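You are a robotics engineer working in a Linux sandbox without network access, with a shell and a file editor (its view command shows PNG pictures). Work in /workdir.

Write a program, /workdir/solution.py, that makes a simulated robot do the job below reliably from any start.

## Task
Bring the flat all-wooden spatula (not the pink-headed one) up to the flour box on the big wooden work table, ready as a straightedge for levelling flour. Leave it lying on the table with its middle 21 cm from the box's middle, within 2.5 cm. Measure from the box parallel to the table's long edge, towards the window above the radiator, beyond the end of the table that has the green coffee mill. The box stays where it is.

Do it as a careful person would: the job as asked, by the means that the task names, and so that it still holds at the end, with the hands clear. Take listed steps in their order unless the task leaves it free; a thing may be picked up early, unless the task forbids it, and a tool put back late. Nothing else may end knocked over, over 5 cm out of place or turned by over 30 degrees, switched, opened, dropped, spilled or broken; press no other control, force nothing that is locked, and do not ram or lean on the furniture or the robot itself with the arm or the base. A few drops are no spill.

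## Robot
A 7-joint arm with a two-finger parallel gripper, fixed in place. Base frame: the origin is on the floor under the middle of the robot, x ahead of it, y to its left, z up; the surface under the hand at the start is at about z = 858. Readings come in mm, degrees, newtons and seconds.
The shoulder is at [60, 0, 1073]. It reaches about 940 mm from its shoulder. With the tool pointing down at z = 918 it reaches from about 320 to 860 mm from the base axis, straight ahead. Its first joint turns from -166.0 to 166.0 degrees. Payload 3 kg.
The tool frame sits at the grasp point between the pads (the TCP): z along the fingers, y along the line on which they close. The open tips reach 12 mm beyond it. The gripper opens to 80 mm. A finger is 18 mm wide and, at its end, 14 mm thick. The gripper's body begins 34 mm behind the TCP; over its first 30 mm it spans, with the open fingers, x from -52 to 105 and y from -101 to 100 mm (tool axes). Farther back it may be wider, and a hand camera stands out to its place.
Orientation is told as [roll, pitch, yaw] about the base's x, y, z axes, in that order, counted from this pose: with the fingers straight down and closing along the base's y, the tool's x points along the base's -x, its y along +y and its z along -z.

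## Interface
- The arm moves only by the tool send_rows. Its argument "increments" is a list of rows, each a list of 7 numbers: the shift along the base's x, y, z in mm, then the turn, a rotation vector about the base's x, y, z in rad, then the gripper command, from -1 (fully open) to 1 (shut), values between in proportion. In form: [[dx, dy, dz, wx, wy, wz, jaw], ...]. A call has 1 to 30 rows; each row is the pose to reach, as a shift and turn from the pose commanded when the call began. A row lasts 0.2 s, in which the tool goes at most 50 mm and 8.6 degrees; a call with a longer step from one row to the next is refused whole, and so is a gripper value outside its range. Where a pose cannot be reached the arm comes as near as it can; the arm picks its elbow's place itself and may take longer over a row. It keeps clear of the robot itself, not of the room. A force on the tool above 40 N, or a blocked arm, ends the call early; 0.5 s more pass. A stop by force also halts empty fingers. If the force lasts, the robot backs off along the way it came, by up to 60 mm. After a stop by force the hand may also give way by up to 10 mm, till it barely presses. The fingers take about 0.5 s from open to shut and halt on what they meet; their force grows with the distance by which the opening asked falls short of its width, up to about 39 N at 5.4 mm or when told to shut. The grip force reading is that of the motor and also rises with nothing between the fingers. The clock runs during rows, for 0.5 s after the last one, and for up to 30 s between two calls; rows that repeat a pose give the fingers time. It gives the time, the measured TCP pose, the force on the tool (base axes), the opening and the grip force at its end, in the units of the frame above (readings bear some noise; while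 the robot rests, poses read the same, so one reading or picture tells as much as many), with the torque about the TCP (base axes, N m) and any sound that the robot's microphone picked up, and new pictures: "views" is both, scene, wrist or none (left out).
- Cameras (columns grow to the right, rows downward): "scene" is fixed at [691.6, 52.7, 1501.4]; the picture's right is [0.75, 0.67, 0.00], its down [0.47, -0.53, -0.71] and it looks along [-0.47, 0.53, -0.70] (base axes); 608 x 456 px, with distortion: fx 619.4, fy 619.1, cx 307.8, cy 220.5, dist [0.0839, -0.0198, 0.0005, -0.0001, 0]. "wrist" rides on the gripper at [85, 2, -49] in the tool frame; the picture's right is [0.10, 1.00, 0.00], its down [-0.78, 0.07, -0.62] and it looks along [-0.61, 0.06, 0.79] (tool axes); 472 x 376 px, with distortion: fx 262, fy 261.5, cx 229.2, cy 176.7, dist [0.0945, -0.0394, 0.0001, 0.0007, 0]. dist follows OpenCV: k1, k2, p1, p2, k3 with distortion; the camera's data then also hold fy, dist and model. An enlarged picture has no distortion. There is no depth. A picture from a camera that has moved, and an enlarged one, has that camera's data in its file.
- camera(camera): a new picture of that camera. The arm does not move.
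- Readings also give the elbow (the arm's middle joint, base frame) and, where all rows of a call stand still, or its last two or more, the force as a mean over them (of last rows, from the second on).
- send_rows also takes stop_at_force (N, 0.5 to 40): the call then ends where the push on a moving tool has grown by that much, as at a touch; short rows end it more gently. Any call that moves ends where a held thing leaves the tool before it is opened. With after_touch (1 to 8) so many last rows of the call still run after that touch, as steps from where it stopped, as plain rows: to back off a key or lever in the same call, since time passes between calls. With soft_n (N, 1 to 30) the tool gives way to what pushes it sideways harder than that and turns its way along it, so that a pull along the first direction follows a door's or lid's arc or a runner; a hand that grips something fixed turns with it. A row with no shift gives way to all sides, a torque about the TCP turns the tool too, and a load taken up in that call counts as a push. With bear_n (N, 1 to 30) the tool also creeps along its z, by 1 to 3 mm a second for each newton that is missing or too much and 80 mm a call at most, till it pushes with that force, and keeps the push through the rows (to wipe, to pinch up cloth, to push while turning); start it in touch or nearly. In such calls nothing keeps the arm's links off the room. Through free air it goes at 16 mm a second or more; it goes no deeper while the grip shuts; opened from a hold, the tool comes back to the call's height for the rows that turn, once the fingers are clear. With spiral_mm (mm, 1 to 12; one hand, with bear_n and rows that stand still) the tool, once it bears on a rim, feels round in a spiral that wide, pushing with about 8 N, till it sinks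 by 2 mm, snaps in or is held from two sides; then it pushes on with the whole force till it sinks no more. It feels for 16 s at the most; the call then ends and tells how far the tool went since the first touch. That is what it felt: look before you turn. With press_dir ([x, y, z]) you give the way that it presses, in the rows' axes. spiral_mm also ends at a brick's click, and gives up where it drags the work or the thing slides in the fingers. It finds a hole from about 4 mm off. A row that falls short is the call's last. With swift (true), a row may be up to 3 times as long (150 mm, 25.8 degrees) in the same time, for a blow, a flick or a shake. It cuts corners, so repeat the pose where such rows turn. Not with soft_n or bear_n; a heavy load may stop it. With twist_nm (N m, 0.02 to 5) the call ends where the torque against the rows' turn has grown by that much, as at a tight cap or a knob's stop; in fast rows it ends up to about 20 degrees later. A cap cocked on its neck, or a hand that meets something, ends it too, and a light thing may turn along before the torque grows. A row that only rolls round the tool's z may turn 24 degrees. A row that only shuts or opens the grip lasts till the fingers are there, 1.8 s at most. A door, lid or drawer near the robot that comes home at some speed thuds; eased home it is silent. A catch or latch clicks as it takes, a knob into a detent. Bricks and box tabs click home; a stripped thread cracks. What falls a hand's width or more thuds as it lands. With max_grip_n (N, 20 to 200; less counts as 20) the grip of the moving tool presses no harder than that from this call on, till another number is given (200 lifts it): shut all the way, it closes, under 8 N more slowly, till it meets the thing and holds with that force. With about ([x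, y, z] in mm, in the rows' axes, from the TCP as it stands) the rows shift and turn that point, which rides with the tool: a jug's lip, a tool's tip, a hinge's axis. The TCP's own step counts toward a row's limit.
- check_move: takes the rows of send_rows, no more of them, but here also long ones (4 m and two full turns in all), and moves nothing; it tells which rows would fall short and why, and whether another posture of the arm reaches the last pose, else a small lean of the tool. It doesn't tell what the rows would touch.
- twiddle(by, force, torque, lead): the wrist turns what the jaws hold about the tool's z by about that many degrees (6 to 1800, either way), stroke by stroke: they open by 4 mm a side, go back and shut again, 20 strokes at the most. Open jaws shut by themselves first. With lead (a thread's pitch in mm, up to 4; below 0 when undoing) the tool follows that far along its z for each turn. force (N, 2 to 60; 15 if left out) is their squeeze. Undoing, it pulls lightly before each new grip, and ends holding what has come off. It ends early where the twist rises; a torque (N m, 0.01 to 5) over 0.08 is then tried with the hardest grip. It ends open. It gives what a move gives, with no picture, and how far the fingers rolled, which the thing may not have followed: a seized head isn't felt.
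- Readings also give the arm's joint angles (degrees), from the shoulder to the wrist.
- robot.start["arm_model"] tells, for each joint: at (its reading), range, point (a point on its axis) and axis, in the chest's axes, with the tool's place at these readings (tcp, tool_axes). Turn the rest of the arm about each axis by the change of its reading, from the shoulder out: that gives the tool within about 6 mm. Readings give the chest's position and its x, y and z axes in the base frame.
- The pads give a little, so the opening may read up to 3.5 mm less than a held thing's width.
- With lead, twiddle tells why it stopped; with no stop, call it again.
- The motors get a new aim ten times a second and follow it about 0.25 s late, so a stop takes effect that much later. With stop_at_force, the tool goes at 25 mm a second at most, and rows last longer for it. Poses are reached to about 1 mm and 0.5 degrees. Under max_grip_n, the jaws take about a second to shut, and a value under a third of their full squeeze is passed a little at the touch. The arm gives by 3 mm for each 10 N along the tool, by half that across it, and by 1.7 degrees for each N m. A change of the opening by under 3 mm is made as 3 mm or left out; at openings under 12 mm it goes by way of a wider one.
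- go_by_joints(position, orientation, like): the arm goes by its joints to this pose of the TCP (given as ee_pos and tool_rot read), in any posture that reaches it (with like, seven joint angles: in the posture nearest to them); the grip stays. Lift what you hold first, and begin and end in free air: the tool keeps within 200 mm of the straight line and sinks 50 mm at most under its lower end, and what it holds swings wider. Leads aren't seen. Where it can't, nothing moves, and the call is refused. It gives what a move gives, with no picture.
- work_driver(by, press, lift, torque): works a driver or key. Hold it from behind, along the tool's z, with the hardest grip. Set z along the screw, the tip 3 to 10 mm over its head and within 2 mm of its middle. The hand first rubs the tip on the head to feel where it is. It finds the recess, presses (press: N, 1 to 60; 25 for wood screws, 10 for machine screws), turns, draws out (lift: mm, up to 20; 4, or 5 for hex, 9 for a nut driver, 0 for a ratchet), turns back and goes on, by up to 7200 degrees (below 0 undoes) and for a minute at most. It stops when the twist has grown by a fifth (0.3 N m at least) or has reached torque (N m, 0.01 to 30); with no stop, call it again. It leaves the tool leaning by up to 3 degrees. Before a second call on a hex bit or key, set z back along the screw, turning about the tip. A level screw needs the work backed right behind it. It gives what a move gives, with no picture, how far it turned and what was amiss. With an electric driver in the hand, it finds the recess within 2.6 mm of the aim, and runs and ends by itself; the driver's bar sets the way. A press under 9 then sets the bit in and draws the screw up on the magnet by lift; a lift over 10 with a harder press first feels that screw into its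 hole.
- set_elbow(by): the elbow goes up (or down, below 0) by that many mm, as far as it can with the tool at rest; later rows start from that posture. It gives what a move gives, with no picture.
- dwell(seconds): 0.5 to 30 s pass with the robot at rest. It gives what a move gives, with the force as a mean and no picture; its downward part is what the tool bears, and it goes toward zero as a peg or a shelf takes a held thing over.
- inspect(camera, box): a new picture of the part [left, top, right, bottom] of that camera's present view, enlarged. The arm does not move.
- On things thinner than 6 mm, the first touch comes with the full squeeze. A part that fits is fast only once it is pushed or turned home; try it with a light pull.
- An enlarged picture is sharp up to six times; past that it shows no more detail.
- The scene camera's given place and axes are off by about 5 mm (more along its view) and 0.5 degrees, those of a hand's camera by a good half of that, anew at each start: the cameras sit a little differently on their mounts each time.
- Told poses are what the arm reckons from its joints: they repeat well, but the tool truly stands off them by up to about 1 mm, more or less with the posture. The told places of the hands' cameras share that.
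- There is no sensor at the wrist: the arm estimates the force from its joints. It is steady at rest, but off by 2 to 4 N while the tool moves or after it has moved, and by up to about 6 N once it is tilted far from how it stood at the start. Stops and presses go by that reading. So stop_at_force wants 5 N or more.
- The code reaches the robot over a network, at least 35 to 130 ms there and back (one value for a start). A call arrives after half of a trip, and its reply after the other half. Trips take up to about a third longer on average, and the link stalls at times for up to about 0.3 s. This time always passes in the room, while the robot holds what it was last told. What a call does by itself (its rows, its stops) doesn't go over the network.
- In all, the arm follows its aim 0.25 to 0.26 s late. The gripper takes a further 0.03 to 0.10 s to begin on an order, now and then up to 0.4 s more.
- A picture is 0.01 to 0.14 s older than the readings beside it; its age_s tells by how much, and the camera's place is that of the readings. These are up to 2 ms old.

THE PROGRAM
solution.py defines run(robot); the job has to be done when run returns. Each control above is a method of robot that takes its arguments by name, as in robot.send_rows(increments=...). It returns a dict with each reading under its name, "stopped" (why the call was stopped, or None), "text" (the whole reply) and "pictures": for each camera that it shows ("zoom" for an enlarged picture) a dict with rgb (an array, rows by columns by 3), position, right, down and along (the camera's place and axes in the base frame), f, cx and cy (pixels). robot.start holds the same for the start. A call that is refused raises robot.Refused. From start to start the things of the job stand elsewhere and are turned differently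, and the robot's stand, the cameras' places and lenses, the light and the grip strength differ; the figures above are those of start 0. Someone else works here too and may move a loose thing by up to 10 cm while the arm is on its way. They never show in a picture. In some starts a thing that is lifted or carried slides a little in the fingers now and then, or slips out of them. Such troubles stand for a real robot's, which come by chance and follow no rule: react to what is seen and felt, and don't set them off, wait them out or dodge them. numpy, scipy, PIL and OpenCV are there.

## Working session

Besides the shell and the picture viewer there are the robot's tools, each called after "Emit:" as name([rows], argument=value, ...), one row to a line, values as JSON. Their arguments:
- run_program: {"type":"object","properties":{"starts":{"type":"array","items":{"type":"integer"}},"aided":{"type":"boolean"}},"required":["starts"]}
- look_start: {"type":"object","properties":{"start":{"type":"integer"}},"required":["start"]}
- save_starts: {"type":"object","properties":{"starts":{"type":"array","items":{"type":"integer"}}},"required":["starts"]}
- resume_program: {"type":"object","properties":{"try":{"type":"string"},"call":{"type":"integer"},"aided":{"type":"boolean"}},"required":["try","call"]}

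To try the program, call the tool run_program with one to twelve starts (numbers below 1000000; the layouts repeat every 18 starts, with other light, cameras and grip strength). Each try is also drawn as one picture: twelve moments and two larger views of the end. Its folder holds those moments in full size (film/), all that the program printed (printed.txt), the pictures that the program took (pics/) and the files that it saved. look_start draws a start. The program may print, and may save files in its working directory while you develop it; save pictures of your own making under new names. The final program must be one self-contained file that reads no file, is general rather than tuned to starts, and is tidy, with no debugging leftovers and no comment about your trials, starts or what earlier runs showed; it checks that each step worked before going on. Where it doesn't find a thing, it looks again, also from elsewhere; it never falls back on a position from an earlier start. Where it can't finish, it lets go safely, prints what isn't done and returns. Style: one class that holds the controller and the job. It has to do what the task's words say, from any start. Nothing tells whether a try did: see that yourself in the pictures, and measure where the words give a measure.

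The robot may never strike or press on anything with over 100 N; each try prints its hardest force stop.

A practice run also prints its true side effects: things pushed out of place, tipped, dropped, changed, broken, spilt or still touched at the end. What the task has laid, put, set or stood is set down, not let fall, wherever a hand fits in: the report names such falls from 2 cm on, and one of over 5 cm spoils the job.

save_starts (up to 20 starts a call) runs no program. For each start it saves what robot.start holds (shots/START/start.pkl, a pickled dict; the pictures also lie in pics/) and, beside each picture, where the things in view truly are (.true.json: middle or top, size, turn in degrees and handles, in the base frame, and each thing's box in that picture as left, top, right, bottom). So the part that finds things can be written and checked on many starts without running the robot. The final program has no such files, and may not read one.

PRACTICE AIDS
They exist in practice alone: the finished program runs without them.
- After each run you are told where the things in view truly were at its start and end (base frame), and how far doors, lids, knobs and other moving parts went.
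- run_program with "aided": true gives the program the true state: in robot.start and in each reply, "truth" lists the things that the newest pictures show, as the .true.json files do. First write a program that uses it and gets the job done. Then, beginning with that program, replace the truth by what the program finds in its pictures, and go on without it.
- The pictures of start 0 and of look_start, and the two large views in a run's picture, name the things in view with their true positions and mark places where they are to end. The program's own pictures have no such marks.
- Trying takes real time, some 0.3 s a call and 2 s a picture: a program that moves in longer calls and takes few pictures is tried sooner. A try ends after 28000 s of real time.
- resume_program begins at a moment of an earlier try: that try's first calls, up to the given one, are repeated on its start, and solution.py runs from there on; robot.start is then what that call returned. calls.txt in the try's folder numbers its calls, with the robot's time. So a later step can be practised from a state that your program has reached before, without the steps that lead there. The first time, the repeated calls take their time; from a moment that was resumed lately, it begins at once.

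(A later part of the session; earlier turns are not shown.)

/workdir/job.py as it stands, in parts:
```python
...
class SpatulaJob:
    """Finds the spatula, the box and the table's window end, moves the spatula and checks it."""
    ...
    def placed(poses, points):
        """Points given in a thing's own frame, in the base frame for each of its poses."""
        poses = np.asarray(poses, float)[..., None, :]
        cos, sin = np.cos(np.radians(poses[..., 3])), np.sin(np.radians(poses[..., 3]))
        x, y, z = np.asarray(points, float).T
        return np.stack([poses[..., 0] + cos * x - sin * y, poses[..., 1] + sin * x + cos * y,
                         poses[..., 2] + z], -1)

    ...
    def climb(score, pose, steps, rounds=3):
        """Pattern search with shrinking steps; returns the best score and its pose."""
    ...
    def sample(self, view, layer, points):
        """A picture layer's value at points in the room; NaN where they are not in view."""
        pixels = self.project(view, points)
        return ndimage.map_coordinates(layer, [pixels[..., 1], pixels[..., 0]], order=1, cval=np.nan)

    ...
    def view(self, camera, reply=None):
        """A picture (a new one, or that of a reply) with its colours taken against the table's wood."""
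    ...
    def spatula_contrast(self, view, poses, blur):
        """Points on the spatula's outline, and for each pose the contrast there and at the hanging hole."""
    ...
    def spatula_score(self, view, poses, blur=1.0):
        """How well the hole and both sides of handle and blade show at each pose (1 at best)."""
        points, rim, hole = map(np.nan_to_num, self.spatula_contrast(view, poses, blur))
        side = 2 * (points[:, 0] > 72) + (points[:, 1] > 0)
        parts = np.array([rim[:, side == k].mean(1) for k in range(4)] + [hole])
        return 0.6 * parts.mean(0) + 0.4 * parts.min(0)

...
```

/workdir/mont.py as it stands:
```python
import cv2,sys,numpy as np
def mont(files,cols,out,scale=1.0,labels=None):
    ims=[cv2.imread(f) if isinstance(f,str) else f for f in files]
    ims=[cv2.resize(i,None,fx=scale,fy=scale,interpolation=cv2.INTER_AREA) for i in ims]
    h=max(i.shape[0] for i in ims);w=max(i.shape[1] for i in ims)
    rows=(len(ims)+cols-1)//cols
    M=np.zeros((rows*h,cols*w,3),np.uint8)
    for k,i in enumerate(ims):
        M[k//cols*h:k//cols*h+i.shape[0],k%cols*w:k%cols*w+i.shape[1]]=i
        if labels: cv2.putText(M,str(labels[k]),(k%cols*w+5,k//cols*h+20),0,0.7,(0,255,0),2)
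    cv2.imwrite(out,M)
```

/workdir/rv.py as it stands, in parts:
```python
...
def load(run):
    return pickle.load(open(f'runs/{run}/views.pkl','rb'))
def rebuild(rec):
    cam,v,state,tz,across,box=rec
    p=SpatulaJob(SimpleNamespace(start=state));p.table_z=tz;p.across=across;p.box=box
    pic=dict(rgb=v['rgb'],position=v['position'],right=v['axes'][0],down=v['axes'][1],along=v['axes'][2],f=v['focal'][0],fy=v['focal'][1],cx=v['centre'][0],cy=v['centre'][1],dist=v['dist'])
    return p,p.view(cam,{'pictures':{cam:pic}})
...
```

```bash
cd /workdir && cat runs/015_start1015/pics/024_wrist.json | head -c 1200; echo; python3 - <<'E'
from mont import *
import glob
F=sorted(glob.glob('runs/015_start1015/pics/*_wrist.png'))+sorted(glob.glob('runs/015_start1015/pics/*_scene.png'))
mont([cv2.resize(cv2.imread(f),(400,318)) for f in F],5,'pics/m.png',1,[f.split('/')[-1][:-4] for f in F])
E
cat job.py tail.py > solution.py
```

```text
{"position": [173.3, 253.8, 1251.5], "right": [-0.8294, 0.5584, 0.0157], "down": [0.5348, 0.7855, 0.3114], "along": [0.1617, 0.2666, -0.9502], "f": 269.8, "cx": 243.3, "cy": 184.8, "fy": 269.0, "dist": [0.0806, -0.0221, -0.0011, -0.0002, 0], "model": "radial", "age_s": 0.019}
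```

View /workdir/pics/m.png

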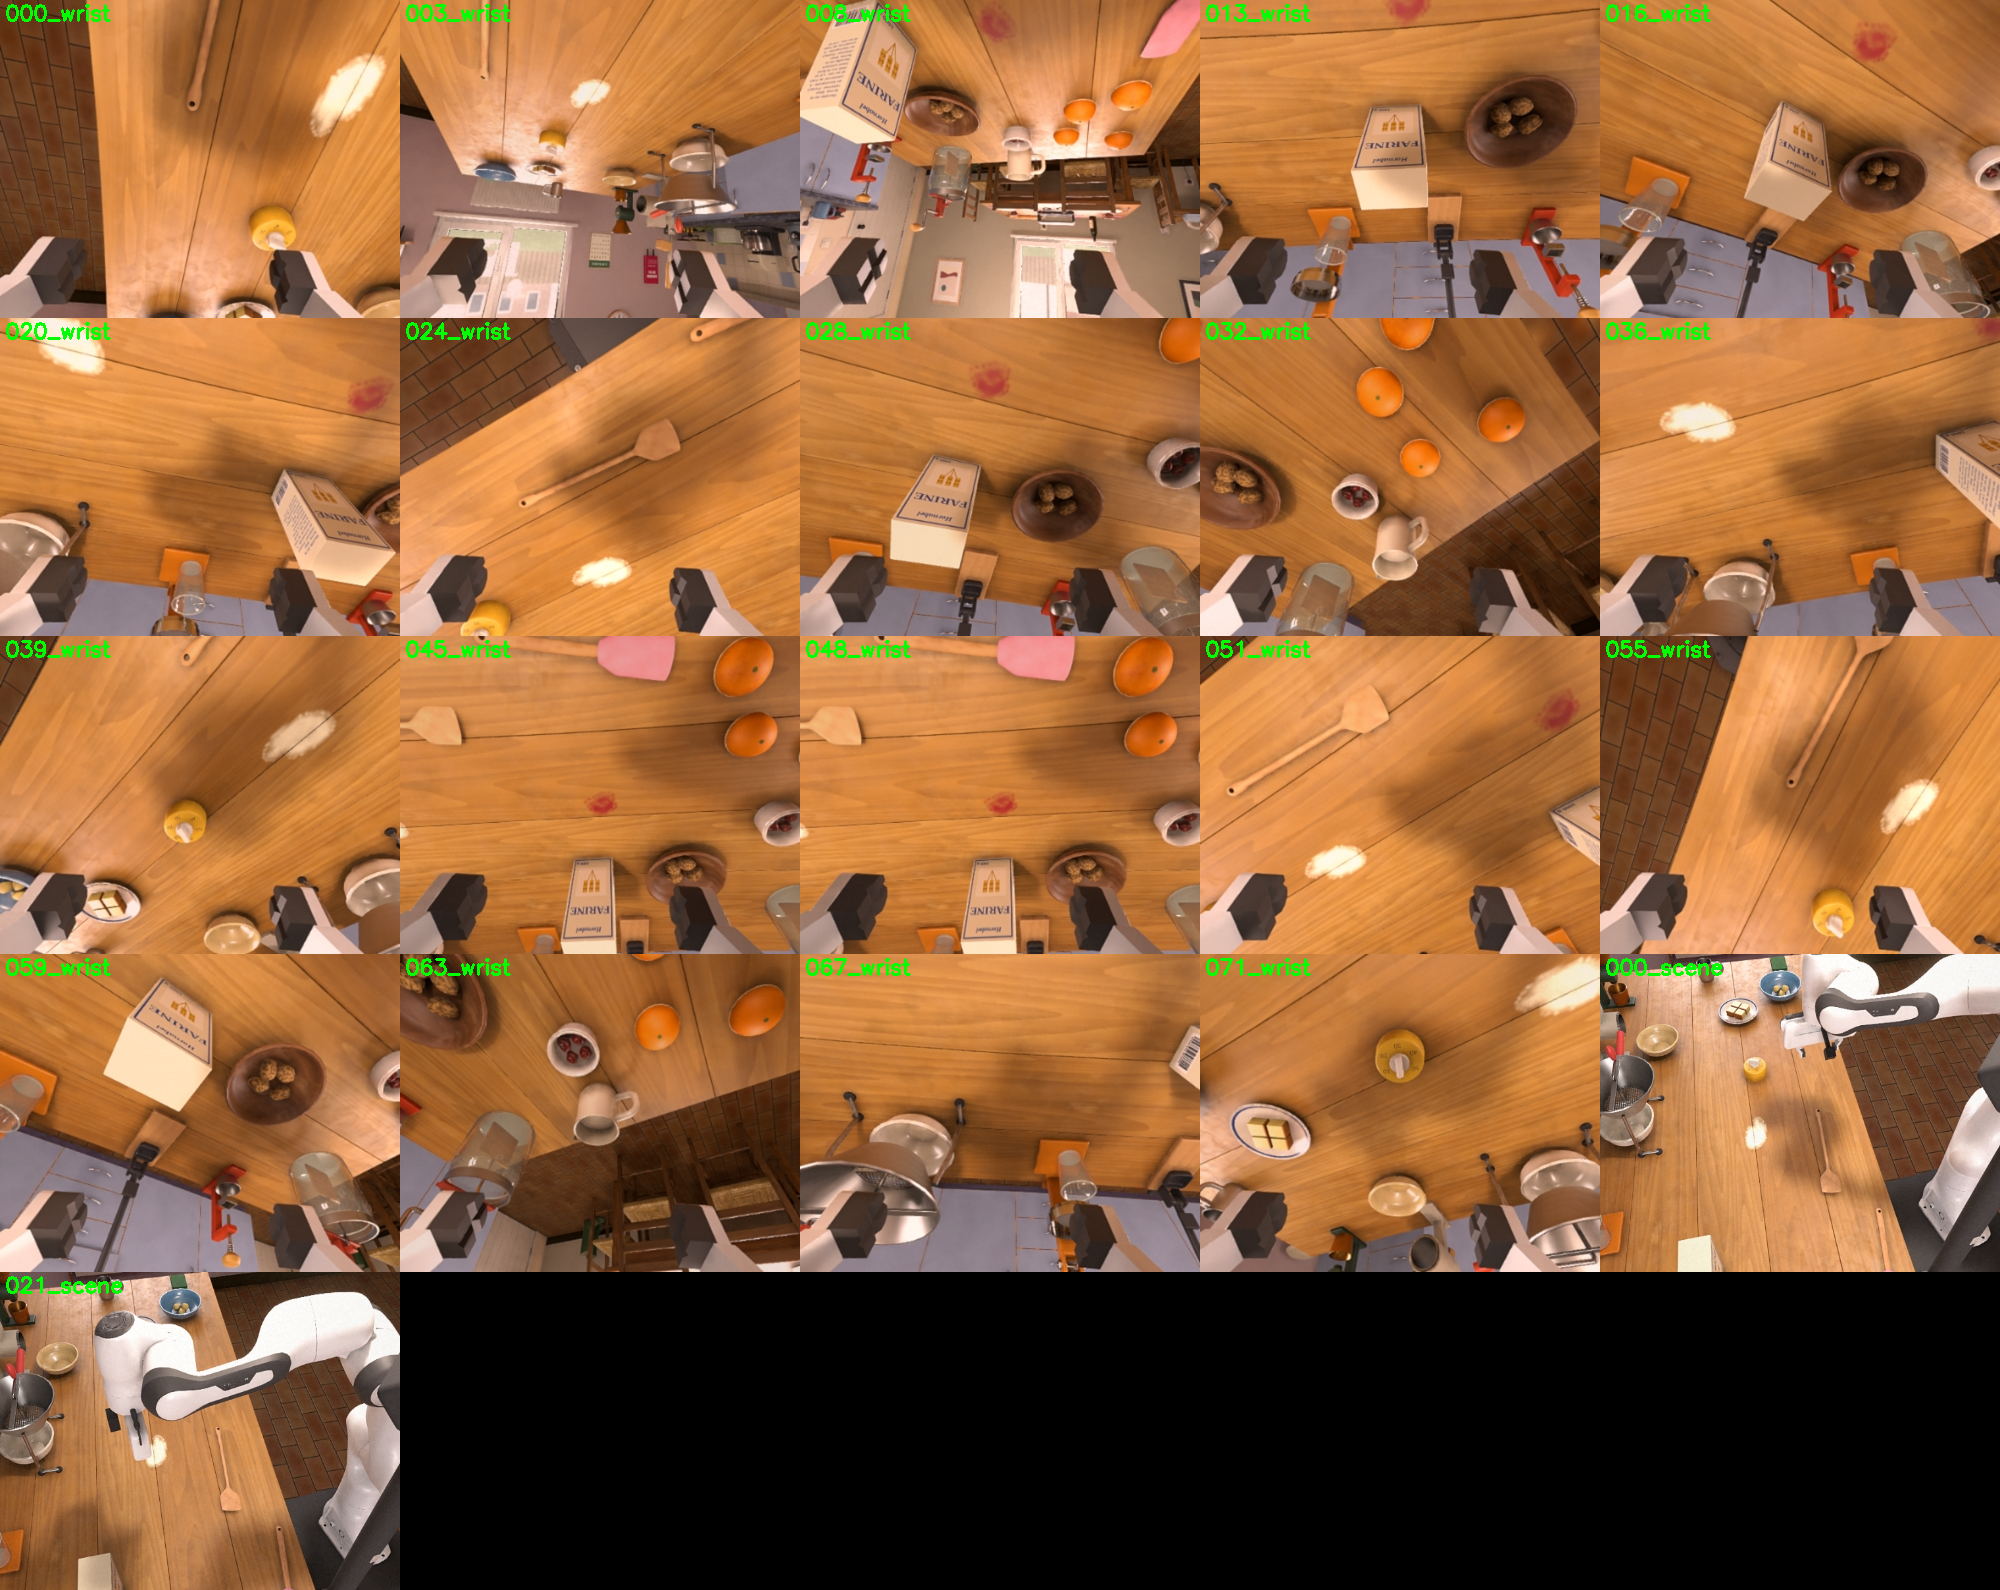

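Emit:
run_program(starts=[1015])

```text
start 1015: the program ran to its end; ended at 82 s after 68 calls; force stops 0; side effects: none; picture: runs/017_start1015/film.png
truly, at the start (base frame, mm): wooden spatula middle [252.0, 348.0, 872.0], turned 171.0 degrees; work table top [342.0, 772.0, 866.0], turned 175.0 degrees; timer dial middle [620.0, 491.0, 916.0], turned to 0.0 degrees (shut 0.0, open 330.0); wind-up timer middle [620.0, 491.0, 886.0], turned -26.0 degrees
truly, at the end (base frame, mm): wooden spatula middle [252.0, 348.0, 872.0], turned 171.0 degrees; work table top [342.0, 772.0, 866.0], turned 175.0 degrees; timer dial middle [620.0, 491.0, 916.0], turned to 0.0 degrees (shut 0.0, open 330.0); wind-up timer middle [620.0, 491.0, 886.0], turned -26.0 degrees
truly, parts that move: timer dial turns from 0 (shut) to 330 (open) degrees: 0 at the start, 0 to 0 on the way, 0 at the end; churn crank turns from 0 (shut) to 360 (open) degrees: 0 at the start, 0 to 0 on the way, 0 at the end; food mill crank turns from 0 (shut) to 360 (open) degrees: -0 at the start, -0 to -0 on the way, -0 at the end; mill paddle turns from 0 (shut) to 360 (open) degrees: -0 at the start, -0 to -0 on the way, -0 at the end; citrus press lever turns from 0 (shut) to 95 (open) degrees: 95 at the start, 95 to 95 on the way, 95 at the end
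Not done: the wooden spatula was not found.
```

```bash
cd /workdir && grep -E "find_spatula|locate_box|REFUSED|CHECK|look_at" runs/017_start1015/trace.txt | cut -c1-260; cat > t12.py <<'E'
from rv import *
V=load('017_start1015')
for n,r in enumerate(V):
    p,v=rebuild(r)
    pose=np.array([252,348,866,171.])
    s,pose=p.climb(lambda q:p.spatula_score(v,q,2.),pose,(3,3,0,1.2),2)
    s,pose=p.climb(lambda q:p.spatula_score(v,q),pose,(2,2,3,.6))
    blade = p.placed(pose, list(itertools.product((100, 115, 130), (-12, 0, 12), (6,))))
    print(n,r[0],round(s,2),pose.round(),[round(float(np.median(p.sample(v,getattr(v,k),blade))),3) for k in ('green','pale','light')],[np.median(p.sample(v,v.rgb[...,k].astype(float),blade)).round() for k in range(3)])
E
python3 t12.py
```

```text
19.1 find_spatula ['v0'] -> [[0.8, [250.9, 343.5, 858.0, 171.2]], [0.31, [680.8, 968.6, 858.0, 12.2]], [0.27, [230.4, 862.0, 858.0, 170.4]]]  [0.6]
19.1 find_spatula ['v1'] -> [[0.25, [470.7, 190.8, 858.0, 1.0]], [0.23, [739.6, 471.1, 858.0, 175.2]], [0.23, [406.7, 347.1, 858.0, 348.8]]]  [0.6]
25.8 look_at [[-47.0, 739.0, 861.0, 176.0], 90.0, -22] -> v6  [0.0]
28.6 look_at [[-50.0, 732.0, 865.0, 175.0], 90.0, 12.65] -> v7  [0.0]
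28.6 locate_box [[[0.35, [410.0, 868.0, 857.0, 287.2]], [0.3, [512.0, 880.0, 851.2, 185.2]], [0.19, [602.0, 388.0, 840.8, 294.8]]]] -> [[-48.0, 736.0, 860.0, 175.0], ['v6', 'v7']] [0.11, [-332.0, 659.0, 850.0, 322.8]] [0.6]
31.0 look_at [[161.2, 717.7]] -> v8  [0.0]
31.0 find_spatula ['v8'] -> [[0.33, [190.6, 1136.6, 860.0, 101.4]], [0.27, [-157.6, 792.0, 860.0, 333.6]], [0.18, [29.9, 787.1, 860.0, 0.4]]]  [0.4]
31.0 find_spatula ['v9'] -> [[0.79, [249.3, 343.7, 860.0, 171.2]], [0.34, [540.1, 27.0, 860.0, 311.4]], [0.31, [678.6, 969.1, 860.0, 12.9]]]  [0.6]
35.1 look_at [[250.9, 343.5, 858.0, 171.2], 0.0, -10] -> v10  [0.0]
35.1 find_spatula ['v10'] -> [[0.23, [310.2, 195.0, 860.0, 358.8]], [0.23, [328.2, 193.7, 860.0, 358.8]], [0.16, [332.3, 249.9, 860.0, 79.7]]]  [0.7]
40.1 look_at [[-125.0, 709.1], 0.0, -10] -> v11  [0.0]
40.1 find_spatula ['v11'] -> [[0.28, [-75.6, 853.4, 860.0, 177.9]], [0.27, [-108.0, 774.8, 860.0, 182.8]], [0.26, [-93.3, 901.1, 860.0, 93.6]]]  [0.4]
REFUSED go_by_joints [-393.22, 446.29, 1200.0] [0.0, 0.0, 123.47] it found no way there; nothing moved
44.0 look_at [[-462.8, 551.6], 0.0, -10] -> v12  [0.0]
44.0 find_spatula ['v12'] -> [[0.26, [-447.2, 444.9, 860.0, 171.0]], [0.22, [-401.6, 716.7, 860.0, 180.3]], [0.21, [-703.3, 419.1, 860.0, 350.2]]]  [0.6]
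49.0 look_at [[246.3, 676.6], 0.0, -10] -> v13  [0.0]
49.0 find_spatula ['v13'] -> [[0.25, [-93.4, 975.4, 860.0, 92.8]], [0.22, [57.8, 735.5, 860.0, 179.1]], [0.18, [80.4, 583.7, 860.0, 168.3]]]  [0.5]
52.0 look_at [[551.6, 462.8], 0.0, -10] -> v14  [0.0]
52.0 find_spatula ['v14'] -> [[0.23, [719.8, 476.1, 860.0, 355.7]], [0.2, [741.4, 541.1, 860.0, 3.6]], [0.17, [480.1, 310.7, 860.0, 338.1]]]  [0.4]
REFUSED go_by_joints [-120.06, 389.48, 1200.0] [0.0, 0.0, 76.36] it found no way there; nothing moved
57.9 look_at [[-90.3, 512.1], 0.0, -30] -> v15  [0.0]
57.9 find_spatula ['v15'] -> [[0.35, [64.2, 981.6, 860.0, 351.2]], [0.28, [87.1, 978.0, 860.0, 350.5]], [0.27, [73.5, 949.7, 860.0, 11.1]]]  [0.6]
REFUSED go_by_joints [-302.22, 276.3, 1200.0] [0.0, 0.0, 104.7] it found no way there; nothing moved
CHECK would fall short: row 1, 2, 3, 4 (row 1: the arm would meet the robot's body; short by 18.0 mm and 2.0 degrees; another posture of the arm reaches the last pose)
57.9 look_at [[-334.2, 398.3], 0.0, -30] -> v16  [0.0]
57.9 find_spatula ['v16'] -> [[0.35, [64.9, 981.4, 860.0, 351.0]], [0.26, [-32.9, 826.8, 860.0, 66.6]], [0.21, [-159.7, 821.3, 860.0, 273.0]]]  [0.6]
62.0 look_at [[177.9, 488.6], 0.0, -30] -> v17  [0.0]
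62.0 find_spatula ['v17'] -> [[0.67, [251.7, 341.9, 860.0, 171.6]], [0.18, [125.6, 698.5, 860.0, 1.2]], [0.17, [-55.9, 707.5, 860.0, 64.0]]]  [0.4]
65.3 look_at [[398.3, 334.2], 0.0, -30] -> v18  [0.0]
65.3 find_spatula ['v18'] -> [[0.25, [469.1, 96.3, 860.0, 348.0]], [0.22, [459.5, 190.0, 860.0, 1.2]], [0.21, [458.1, 96.3, 860.0, 348.0]]]  [0.6]
70.6 look_at [[-156.3, 886.3], 0.0, 10] -> v19  [0.0]
70.6 find_spatula ['v19'] -> [[0.32, [-524.6, 835.2, 860.0, 159.6]], [0.29, [-75.8, 885.8, 860.0, 101.4]], [0.27, [-114.2, 762.8, 860.0, 175.5]]]  [0.6]
REFUSED go_by_joints [-386.86, 543.99, 1219.8] [0.0, -12.0, 142.8] it found no way there; nothing moved
73.9 look_at [[-578.5, 689.4], 0.0, 10] -> v20  [0.0]
73.9 find_spatula ['v20'] -> [[0.34, [-641.9, 812.8, 860.0, 77.9]], [0.29, [-642.6, 802.8, 860.0, 81.9]], [0.25, [-856.3, 588.1, 860.0, 162.2]]]  [0.7]
79.1 look_at [[307.8, 845.7], 0.0, 10] -> v21  [0.0]
79.1 find_spatula ['v21'] -> [[0.27, [66.4, 972.8, 860.0, -1.6]], [0.24, [71.5, 1031.8, 860.0, 1.5]], [0.23, [65.9, 951.4, 860.0, 6.0]]]  [0.5]
82.0 look_at [[689.4, 578.5], 0.0, 10] -> v22  [0.0]
82.0 find_spatula ['v22'] -> [[0.23, [899.3, 438.1, 860.0, 53.4]], [0.21, [881.7, 433.5, 860.0, 48.2]], [0.21, [908.0, 603.8, 860.0, 103.5]]]  [0.4]
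0 scene 0.8 [244. 346. 870. 171.] [-0.039, 0.018, -0.04] [np.float64(211.0), np.float64(144.0), np.float64(96.0)]
1 wrist 0.26 [251. 347. 861. 171.] [nan, nan, nan] [np.float64(nan), np.float64(nan), np.float64(nan)]
2 wrist 0.26 [248. 346. 866. 171.] [nan, nan, nan] [np.float64(nan), np.float64(nan), np.float64(nan)]
3 wrist 0.0 [252. 348. 866. 171.] [nan, nan, nan] [np.float64(nan), np.float64(nan), np.float64(nan)]
4 wrist 0.0 [252. 348. 866. 171.] [nan, nan, nan] [np.float64(nan), np.float64(nan), np.float64(nan)]
5 wrist 0.0 [252. 348. 866. 171.] [nan, nan, nan] [np.float64(nan), np.float64(nan), np.float64(nan)]
6 wrist 0.0 [252. 348. 866. 171.] [nan, nan, nan] [np.float64(nan), np.float64(nan), np.float64(nan)]
7 wrist 0.0 [252. 348. 866. 171.] [nan, nan, nan] [np.float64(nan), np.float64(nan), np.float64(nan)]
8 wrist 0.0 [252. 348. 866. 171.] [nan, nan, nan] [np.float64(nan), np.float64(nan), np.float64(nan)]
9 scene 0.79 [244. 346. 868. 171.] [0.02, -0.194, 0.142] [np.float64(241.0), np.float64(168.0), np.float64(115.0)]
10 wrist 0.71 [250. 344. 866. 171.] [-0.091, 0.206, -0.14] [np.float64(199.0), np.float64(124.0), np.float64(73.0)]
11 wrist 0.0 [252. 348. 866. 171.] [nan, nan, nan] [np.float64(nan), np.float64(nan), np.float64(nan)]
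12 wrist 0.0 [252. 348. 866. 171.] [nan, nan, nan] [np.float64(nan), np.float64(nan), np.float64(nan)]
13 wrist 0.0 [252. 348. 866. 171.] [nan, nan, nan] [np.float64(nan), np.float64(nan), np.float64(nan)]
14 wrist 0.16 [252. 348. 858. 169.] [nan, nan, nan] [np.float64(nan), np.float64(nan), np.float64(nan)]
15 wrist 0.05 [273. 363. 844. 170.] [-0.047, 0.399, 0.162] [np.float64(252.0), np.float64(178.0), np.float64(114.0)]
16 wrist 0.05 [266. 359. 851. 169.] [-0.052, 0.4, 0.162] [np.float64(227.0), np.float64(160.0), np.float64(102.0)]
17 wrist 0.67 [249. 343. 867. 172.] [-0.045, 0.287, 0.139] [np.float64(237.0), np.float64(163.0), np.float64(101.0)]
18 wrist 0.5 [250. 346. 864. 171.] [nan, nan, nan] [np.float64(nan), np.float64(nan), np.float64(nan)]
19 wrist 0.0 [252. 348. 866. 171.] [nan, nan, nan] [np.float64(nan), np.float64(nan), np.float64(nan)]
20 wrist 0.0 [252. 348. 866. 171.] [nan, nan, nan] [np.float64(nan), np.float64(nan), np.float64(nan)]
21 wrist 0.0 [252. 348. 866. 171.] [nan, nan, nan] [np.float64(nan), np.float64(nan), np.float64(nan)]
22 wrist 0.0 [252. 348. 866. 171.] [nan, nan, nan] [np.float64(nan), np.float64(nan), np.float64(nan)]
```

Emit:
save_starts(starts=[2000,2001,2002,2003,2004,2005,2006,2007,2008,2009,2010,2011,2012,2013,2014,2015,2016,2017,2018,2019])

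```text
shots/2000: start.pkl, pics/000_scene.true.json, pics/000_wrist.true.json
shots/2001: start.pkl, pics/000_scene.true.json, pics/000_wrist.true.json
shots/2002: start.pkl, pics/000_scene.true.json, pics/000_wrist.true.json
shots/2003: start.pkl, pics/000_scene.true.json, pics/000_wrist.true.json
shots/2004: start.pkl, pics/000_scene.true.json, pics/000_wrist.true.json
shots/2005: start.pkl, pics/000_scene.true.json, pics/000_wrist.true.json
shots/2006: start.pkl, pics/000_scene.true.json, pics/000_wrist.true.json
shots/2007: start.pkl, pics/000_scene.true.json, pics/000_wrist.true.json
shots/2008: start.pkl, pics/000_scene.true.json, pics/000_wrist.true.json
shots/2009: start.pkl, pics/000_scene.true.json, pics/000_wrist.true.json
shots/2010: start.pkl, pics/000_scene.true.json, pics/000_wrist.true.json
shots/2011: start.pkl, pics/000_scene.true.json, pics/000_wrist.true.json
shots/2012: start.pkl, pics/000_scene.true.json, pics/000_wrist.true.json
shots/2013: start.pkl, pics/000_scene.true.json, pics/000_wrist.true.json
shots/2014: start.pkl, pics/000_scene.true.json, pics/000_wrist.true.json
shots/2015: start.pkl, pics/000_scene.true.json, pics/000_wrist.true.json
shots/2016: start.pkl, pics/000_scene.true.json, pics/000_wrist.true.json
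shots/2017: start.pkl, pics/000_scene.true.json, pics/000_wrist.true.json
shots/2018: start.pkl, pics/000_scene.true.json, pics/000_wrist.true.json
shots/2019: start.pkl, pics/000_scene.true.json, pics/000_wrist.true.json
```

Emit:
save_starts(starts=[2020,2021,2022,2023,2024,2025,2026,2027,2028,2029,2030,2031,2032,2033,2034,2035,2036,2037,2038,2039])

```text
shots/2020: start.pkl, pics/000_scene.true.json, pics/000_wrist.true.json
shots/2021: start.pkl, pics/000_scene.true.json, pics/000_wrist.true.json
shots/2022: start.pkl, pics/000_scene.true.json, pics/000_wrist.true.json
shots/2023: start.pkl, pics/000_scene.true.json, pics/000_wrist.true.json
shots/2024: start.pkl, pics/000_scene.true.json, pics/000_wrist.true.json
shots/2025: start.pkl, pics/000_scene.true.json, pics/000_wrist.true.json
shots/2026: start.pkl, pics/000_scene.true.json, pics/000_wrist.true.json
shots/2027: start.pkl, pics/000_scene.true.json, pics/000_wrist.true.json
shots/2028: start.pkl, pics/000_scene.true.json, pics/000_wrist.true.json
shots/2029: start.pkl, pics/000_scene.true.json, pics/000_wrist.true.json
shots/2030: start.pkl, pics/000_scene.true.json, pics/000_wrist.true.json
shots/2031: start.pkl, pics/000_scene.true.json, pics/000_wrist.true.json
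shots/2032: start.pkl, pics/000_scene.true.json, pics/000_wrist.true.json
shots/2033: start.pkl, pics/000_scene.true.json, pics/000_wrist.true.json
shots/2034: start.pkl, pics/000_scene.true.json, pics/000_wrist.true.json
shots/2035: start.pkl, pics/000_scene.true.json, pics/000_wrist.true.json
shots/2036: start.pkl, pics/000_scene.true.json, pics/000_wrist.true.json
shots/2037: start.pkl, pics/000_scene.true.json, pics/000_wrist.true.json
shots/2038: start.pkl, pics/000_scene.true.json, pics/000_wrist.true.json
shots/2039: start.pkl, pics/000_scene.true.json, pics/000_wrist.true.json
```

Emit:
save_starts(starts=[2040,2041,2042,2043,2044,2045,2046,2047,2048,2049,2050,2051,2052,2053,2054,2055,2056,2057,2058,2059])

```text
shots/2040: start.pkl, pics/000_scene.true.json, pics/000_wrist.true.json
shots/2041: start.pkl, pics/000_scene.true.json, pics/000_wrist.true.json
shots/2042: start.pkl, pics/000_scene.true.json, pics/000_wrist.true.json
shots/2043: start.pkl, pics/000_scene.true.json, pics/000_wrist.true.json
shots/2044: start.pkl, pics/000_scene.true.json, pics/000_wrist.true.json
shots/2045: start.pkl, pics/000_scene.true.json, pics/000_wrist.true.json
shots/2046: start.pkl, pics/000_scene.true.json, pics/000_wrist.true.json
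shots/2047: start.pkl, pics/000_scene.true.json, pics/000_wrist.true.json
shots/2048: start.pkl, pics/000_scene.true.json, pics/000_wrist.true.json
shots/2049: start.pkl, pics/000_scene.true.json, pics/000_wrist.true.json
shots/2050: start.pkl, pics/000_scene.true.json, pics/000_wrist.true.json
shots/2051: start.pkl, pics/000_scene.true.json, pics/000_wrist.true.json
shots/2052: start.pkl, pics/000_scene.true.json, pics/000_wrist.true.json
shots/2053: start.pkl, pics/000_scene.true.json, pics/000_wrist.true.json
shots/2054: start.pkl, pics/000_scene.true.json, pics/000_wrist.true.json
shots/2055: start.pkl, pics/000_scene.true.json, pics/000_wrist.true.json
shots/2056: start.pkl, pics/000_scene.true.json, pics/000_wrist.true.json
shots/2057: start.pkl, pics/000_scene.true.json, pics/000_wrist.true.json
shots/2058: start.pkl, pics/000_scene.true.json, pics/000_wrist.true.json
shots/2059: start.pkl, pics/000_scene.true.json, pics/000_wrist.true.json
```

Emit:
save_starts(starts=[2060,2061,2062,2063,2064,2065,2066,2067,2068,2069,2070,2071,2072,2073,2074,2075,2076,2077,2078,2079])

```text
shots/2060: start.pkl, pics/000_scene.true.json, pics/000_wrist.true.json
shots/2061: start.pkl, pics/000_scene.true.json, pics/000_wrist.true.json
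shots/2062: start.pkl, pics/000_scene.true.json, pics/000_wrist.true.json
shots/2063: start.pkl, pics/000_scene.true.json, pics/000_wrist.true.json
shots/2064: start.pkl, pics/000_scene.true.json, pics/000_wrist.true.json
shots/2065: start.pkl, pics/000_scene.true.json, pics/000_wrist.true.json
shots/2066: start.pkl, pics/000_scene.true.json, pics/000_wrist.true.json
shots/2067: start.pkl, pics/000_scene.true.json, pics/000_wrist.true.json
shots/2068: start.pkl, pics/000_scene.true.json, pics/000_wrist.true.json
shots/2069: start.pkl, pics/000_scene.true.json, pics/000_wrist.true.json
shots/2070: start.pkl, pics/000_scene.true.json, pics/000_wrist.true.json
shots/2071: start.pkl, pics/000_scene.true.json, pics/000_wrist.true.json
shots/2072: start.pkl, pics/000_scene.true.json, pics/000_wrist.true.json
shots/2073: start.pkl, pics/000_scene.true.json, pics/000_wrist.true.json
shots/2074: start.pkl, pics/000_scene.true.json, pics/000_wrist.true.json
shots/2075: start.pkl, pics/000_scene.true.json, pics/000_wrist.true.json
shots/2076: start.pkl, pics/000_scene.true.json, pics/000_wrist.true.json
shots/2077: start.pkl, pics/000_scene.true.json, pics/000_wrist.true.json
shots/2078: start.pkl, pics/000_scene.true.json, pics/000_wrist.true.json
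shots/2079: start.pkl, pics/000_scene.true.json, pics/000_wrist.true.json
```

Emit:
save_starts(starts=[2080,2081,2082,2083,2084,2085,2086,2087,2088,2089,2090,2091,2092,2093,2094,2095,2096,2097,2098,2099])

```text
shots/2080: start.pkl, pics/000_scene.true.json, pics/000_wrist.true.json
shots/2081: start.pkl, pics/000_scene.true.json, pics/000_wrist.true.json
shots/2082: start.pkl, pics/000_scene.true.json, pics/000_wrist.true.json
shots/2083: start.pkl, pics/000_scene.true.json, pics/000_wrist.true.json
shots/2084: start.pkl, pics/000_scene.true.json, pics/000_wrist.true.json
shots/2085: start.pkl, pics/000_scene.true.json, pics/000_wrist.true.json
shots/2086: start.pkl, pics/000_scene.true.json, pics/000_wrist.true.json
shots/2087: start.pkl, pics/000_scene.true.json, pics/000_wrist.true.json
shots/2088: start.pkl, pics/000_scene.true.json, pics/000_wrist.true.json
shots/2089: start.pkl, pics/000_scene.true.json, pics/000_wrist.true.json
shots/2090: start.pkl, pics/000_scene.true.json, pics/000_wrist.true.json
shots/2091: start.pkl, pics/000_scene.true.json, pics/000_wrist.true.json
shots/2092: start.pkl, pics/000_scene.true.json, pics/000_wrist.true.json
shots/2093: start.pkl, pics/000_scene.true.json, pics/000_wrist.true.json
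shots/2094: start.pkl, pics/000_scene.true.json, pics/000_wrist.true.json
shots/2095: start.pkl, pics/000_scene.true.json, pics/000_wrist.true.json
shots/2096: start.pkl, pics/000_scene.true.json, pics/000_wrist.true.json
shots/2097: start.pkl, pics/000_scene.true.json, pics/000_wrist.true.json
shots/2098: start.pkl, pics/000_scene.true.json, pics/000_wrist.true.json
shots/2099: start.pkl, pics/000_scene.true.json, pics/000_wrist.true.json
```

Emit:
save_starts(starts=[2100,2101,2102,2103,2104,2105,2106,2107,2108,2109,2110,2111,2112,2113,2114,2115,2116,2117,2118,1015])

```text
shots/2100: start.pkl, pics/000_scene.true.json, pics/000_wrist.true.json
shots/2101: start.pkl, pics/000_scene.true.json, pics/000_wrist.true.json
shots/2102: start.pkl, pics/000_scene.true.json, pics/000_wrist.true.json
shots/2103: start.pkl, pics/000_scene.true.json, pics/000_wrist.true.json
shots/2104: start.pkl, pics/000_scene.true.json, pics/000_wrist.true.json
shots/2105: start.pkl, pics/000_scene.true.json, pics/000_wrist.true.json
shots/2106: start.pkl, pics/000_scene.true.json, pics/000_wrist.true.json
shots/2107: start.pkl, pics/000_scene.true.json, pics/000_wrist.true.json
shots/2108: start.pkl, pics/000_scene.true.json, pics/000_wrist.true.json
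shots/2109: start.pkl, pics/000_scene.true.json, pics/000_wrist.true.json
shots/2110: start.pkl, pics/000_scene.true.json, pics/000_wrist.true.json
shots/2111: start.pkl, pics/000_scene.true.json, pics/000_wrist.true.json
shots/2112: start.pkl, pics/000_scene.true.json, pics/000_wrist.true.json
shots/2113: start.pkl, pics/000_scene.true.json, pics/000_wrist.true.json
shots/2114: start.pkl, pics/000_scene.true.json, pics/000_wrist.true.json
shots/2115: start.pkl, pics/000_scene.true.json, pics/000_wrist.true.json
shots/2116: start.pkl, pics/000_scene.true.json, pics/000_wrist.true.json
shots/2117: start.pkl, pics/000_scene.true.json, pics/000_wrist.true.json
shots/2118: start.pkl, pics/000_scene.true.json, pics/000_wrist.true.json
shots/1015: start.pkl, pics/000_scene.true.json, pics/000_wrist.true.json
```

```bash
cd /workdir && cat > t13.py <<'E'
from rv import *
import glob,json,warnings;warnings.simplefilter('ignore')
R=[];S=[]
for d in sorted(glob.glob('shots/*')):
    st=pickle.load(open(d+'/start.pkl','rb'));p=SpatulaJob(SimpleNamespace(start=st))
    for cam in ('scene','wrist'):
        v=p.view(cam,st);T=json.load(open(f'{d}/pics/000_{cam}.true.json'));T=T if isinstance(T,list) else T['things']
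        m=(np.abs(v.light)<.1)&(np.abs(v.pale)<.1)&(np.abs(v.green)<.04)
        wood=np.median(v.rgb[m],0);g=v.rgb[...,1].astype(np.float32)
        noise=np.median(np.abs(g-cv2.GaussianBlur(g,(0,0),1))[m]);clip=(v.rgb[...,0]>=254).mean()
        gr=np.hypot(cv2.Sobel(g,-1,1,0),cv2.Sobel(g,-1,0,1));g2=cv2.GaussianBlur(g,(0,0),2);gr2=np.hypot(cv2.Sobel(g2,-1,1,0),cv2.Sobel(g2,-1,0,1))
        S.append((int(d[6:]),cam=='wrist',*wood,noise,clip,np.percentile(gr,99.7)/np.percentile(gr2,99.7)))
        for t in T:
            if 'spatula' not in t['name']: continue
            c=t['centre'];yaw=[x for k,x in t.items() if 'turn' in k or 'yaw' in k][0];pose=np.array([c[0],c[1],c[2]-6,yaw])
            pink='sili' in t['name']
            if not pink:
                s,pose=p.climb(lambda q:p.spatula_score(v,q,2.),pose,(3,3,0,1.2),2)
                s,pose=p.climb(lambda q:p.spatula_score(v,q),pose,(2,2,3,.6))
                full=np.isfinite(p.spatula_contrast(v,pose[None],1)[1]).all()
            else: s=0;full=0
            b=p.placed(pose,list(itertools.product((85,100,115) if pink else (100,115,130),(-12,0,12),(6,))))
            val=[np.median(p.sample(v,getattr(v,k),b)) for k in('green','pale','light')]+[np.median(p.sample(v,v.rgb[...,k].astype(float),b)) for k in range(3)]
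            if np.isfinite(val[0]): R.append((int(d[6:]),cam=='wrist',pink,s,full,*val))
R=np.array(R,float);S=np.array(S,float);np.savez('col.npz',R=R,S=S)
np.set_printoptions(precision=3,suppress=True,linewidth=170)
W=R[(R[:,2]==0)&(R[:,3]>.25)];P=R[R[:,2]==1]
print(len(W),len(P));print(W[np.argsort(W[:,5])][:14]);print(P[np.argsort(-P[:,5])][:25]);print(np.percentile(P[:,5],[0,25,50,75]))
F=R[(R[:,2]==0)&(R[:,4]==1)&(R[:,1]==1)];print('full wrist',len(F),np.sort(F[:,3]))
w=S[S[:,1]==1];L=np.log(w[:,2:5]+8)
for nm,x in dict(sat=L[:,0]-L[:,2],rg=L[:,0]-L[:,1],green=L[:,1]-.6*L[:,0]-.4*L[:,2],bright=w[:,2],noise=w[:,5],clip=w[:,6],sharp=w[:,7]).items():
    o=np.argsort(x);print(nm,[(int(w[i,0]),round(float(x[i]),2)) for i in list(o[:4])+list(o[-4:])],'1015:',x[w[:,0]==1015])
E
python3 t13.py
```

```text
193 18
[[2117.       1.       0.       0.549    0.      -0.052    0.221    0.201  239.413  197.341  142.726]
 [  18.       1.       0.       0.619    1.      -0.047    0.076    0.236  193.912  143.999  104.012]
 [2046.       1.       0.       0.794    0.      -0.045    0.242    0.236  199.309  162.797  101.37 ]
 [2046.       0.       0.       0.628    1.      -0.042    0.205    0.247  204.884  164.925  110.417]
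 [  26.       1.       0.       0.671    1.      -0.041    0.067    0.239  248.676  182.866  143.271]
 [2087.       0.       0.       0.819    1.      -0.041    0.156    0.145  223.073  177.227  131.844]
 [1015.       0.       0.       0.801    1.      -0.039    0.018   -0.04   211.016  144.345   95.73 ]
 [2084.       1.       0.       0.291    0.      -0.037    0.076    0.27   194.32   147.942   99.804]
 [2029.       1.       0.       0.398    0.      -0.037    0.178    0.141  210.123  153.447   99.882]
 [2093.       0.       0.       0.696    1.      -0.031    0.134   -0.018  225.281  161.722  112.96 ]
 [2006.       1.       0.       0.415    0.      -0.031    0.078    0.238  191.651  141.687   98.994]
 [2076.       1.       0.       0.634    1.      -0.031    0.183    0.144  246.248  178.51   126.126]
 [2040.       0.       0.       0.522    1.      -0.03     0.068    0.122  231.503  172.536  110.972]
 [2066.       0.       0.       0.93     1.      -0.029    0.118    0.127  213.717  167.921  114.804]]
[[2050.       0.       1.       0.       0.       0.006    0.543   -0.211  130.561  123.183  136.512]
 [2036.       0.       1.       0.       0.       0.003    0.517   -0.145  152.218  142.888  156.451]
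 [   7.       0.       1.       0.       0.      -0.031   -0.108   -0.22   146.845   94.624  100.686]
 [   8.       0.       1.       0.       0.      -0.096    0.458    0.103  254.035  206.888  200.481]
 [  20.       0.       1.       0.       0.      -0.12     0.372   -0.039  179.285  140.935  161.122]
 [  19.       0.       1.       0.       0.      -0.188    0.288    0.24   183.961  141.989  145.176]
 [2113.       0.       1.       0.       0.      -0.197   -0.328    0.106  222.283  141.921  139.918]
 [2018.       0.       1.       0.       0.      -0.203    0.356    0.071  221.711  142.78   148.553]
 [  23.       0.       1.       0.       0.      -0.209    0.316    0.265  242.998  160.992  172.397]
 [  31.       1.       1.       0.       0.      -0.222    0.473    0.297  242.665  185.33   194.233]
 [   2.       0.       1.       0.       0.      -0.223    0.262    0.146  195.186  124.424  134.09 ]
 [2024.       0.       1.       0.       0.      -0.226    0.338    0.199  248.489  162.915  145.561]
 [2048.       0.       1.       0.       0.      -0.23     0.364    0.229  247.541  171.078  172.983]
 [2054.       0.       1.       0.       0.      -0.232    0.299    0.134  202.365  142.455  148.455]
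 [  16.       0.       1.       0.       0.      -0.263    0.414    0.198  220.075  153.011  147.621]
 [2000.       0.       1.       0.       0.      -0.264    0.328    0.161  214.34   145.177  145.774]
 [  19.       1.       1.       0.       0.      -0.273    0.402    0.191  226.966  157.238  169.204]
 [2077.       0.       1.       0.       0.      -0.276    0.279   -0.123  188.148  128.148  137.401]]
[-0.276 -0.231 -0.216 -0.137]
full wrist 46 [0.071 0.298 0.502 0.545 0.546 0.55  0.557 0.573 0.604 0.615 0.615 0.619 0.624 0.634 0.646 0.65  0.654 0.663 0.671 0.676 0.679 0.68  0.688 0.7   0.729 0.734 0.735 0.736
 0.743 0.755 0.755 0.759 0.793 0.814 0.816 0.84  0.849 0.86  0.863 0.866 0.868 0.883 0.884 0.9   0.916 0.927]
sat [(2050, 0.08), (2068, 0.31), (2005, 0.35), (2104, 0.41), (2101, 0.92), (2069, 0.96), (2093, 0.98), (1015, 1.04)] 1015: [1.044]
rg [(2050, 0.0), (2009, 0.08), (2104, 0.13), (25, 0.14), (1015, 0.42), (2016, 0.44), (28, 0.44), (24, 0.45)] 1015: [0.421]
green [(2059, -0.12), (2105, -0.1), (24, -0.1), (2056, -0.1), (25, 0.08), (2017, 0.09), (2009, 0.11), (2046, 0.11)] 1015: [-0.003]
bright [(2030, 137.0), (2066, 144.0), (2109, 145.0), (2086, 146.0), (2072, 252.0), (2057, 253.0), (2017, 254.0), (2050, 255.0)] 1015: [225.]
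noise [(2050, 0.28), (2113, 0.51), (2005, 0.53), (2079, 0.53), (11, 1.61), (2017, 1.62), (2094, 1.78), (18, 2.1)] 1015: [0.672]
clip [(10, 0.0), (11, 0.0), (12, 0.0), (17, 0.0), (30, 0.19), (2057, 0.25), (2072, 0.28), (2050, 0.79)] 1015: [0.033]
sharp [(2054, 1.77), (2041, 1.81), (17, 1.81), (2040, 1.82), (2109, 3.15), (2039, 3.18), (2065, 3.18), (2043, 3.32)] 1015: [1.971]
```

```bash
cd /workdir && python3 - <<'E'
from mont import *
d=np.load('col.npz');R=d['R']
F=R[(R[:,2]==0)&(R[:,4]==1)&(R[:,1]==1)];F=F[np.argsort(F[:,3])][:8]
L=[2050,2068,2005,2093,2069,2059,2046,2030,2072,2057,2017,2094]
mont([f'shots/{k}/pics/000_wrist.png' for k in L+[int(x) for x in F[:,0]]],5,'pics/m.png',.82,L+[f'{int(a)} {b:.2f}' for a,b in F[:,[0,3]]])
E
```

```text
(no output)
```

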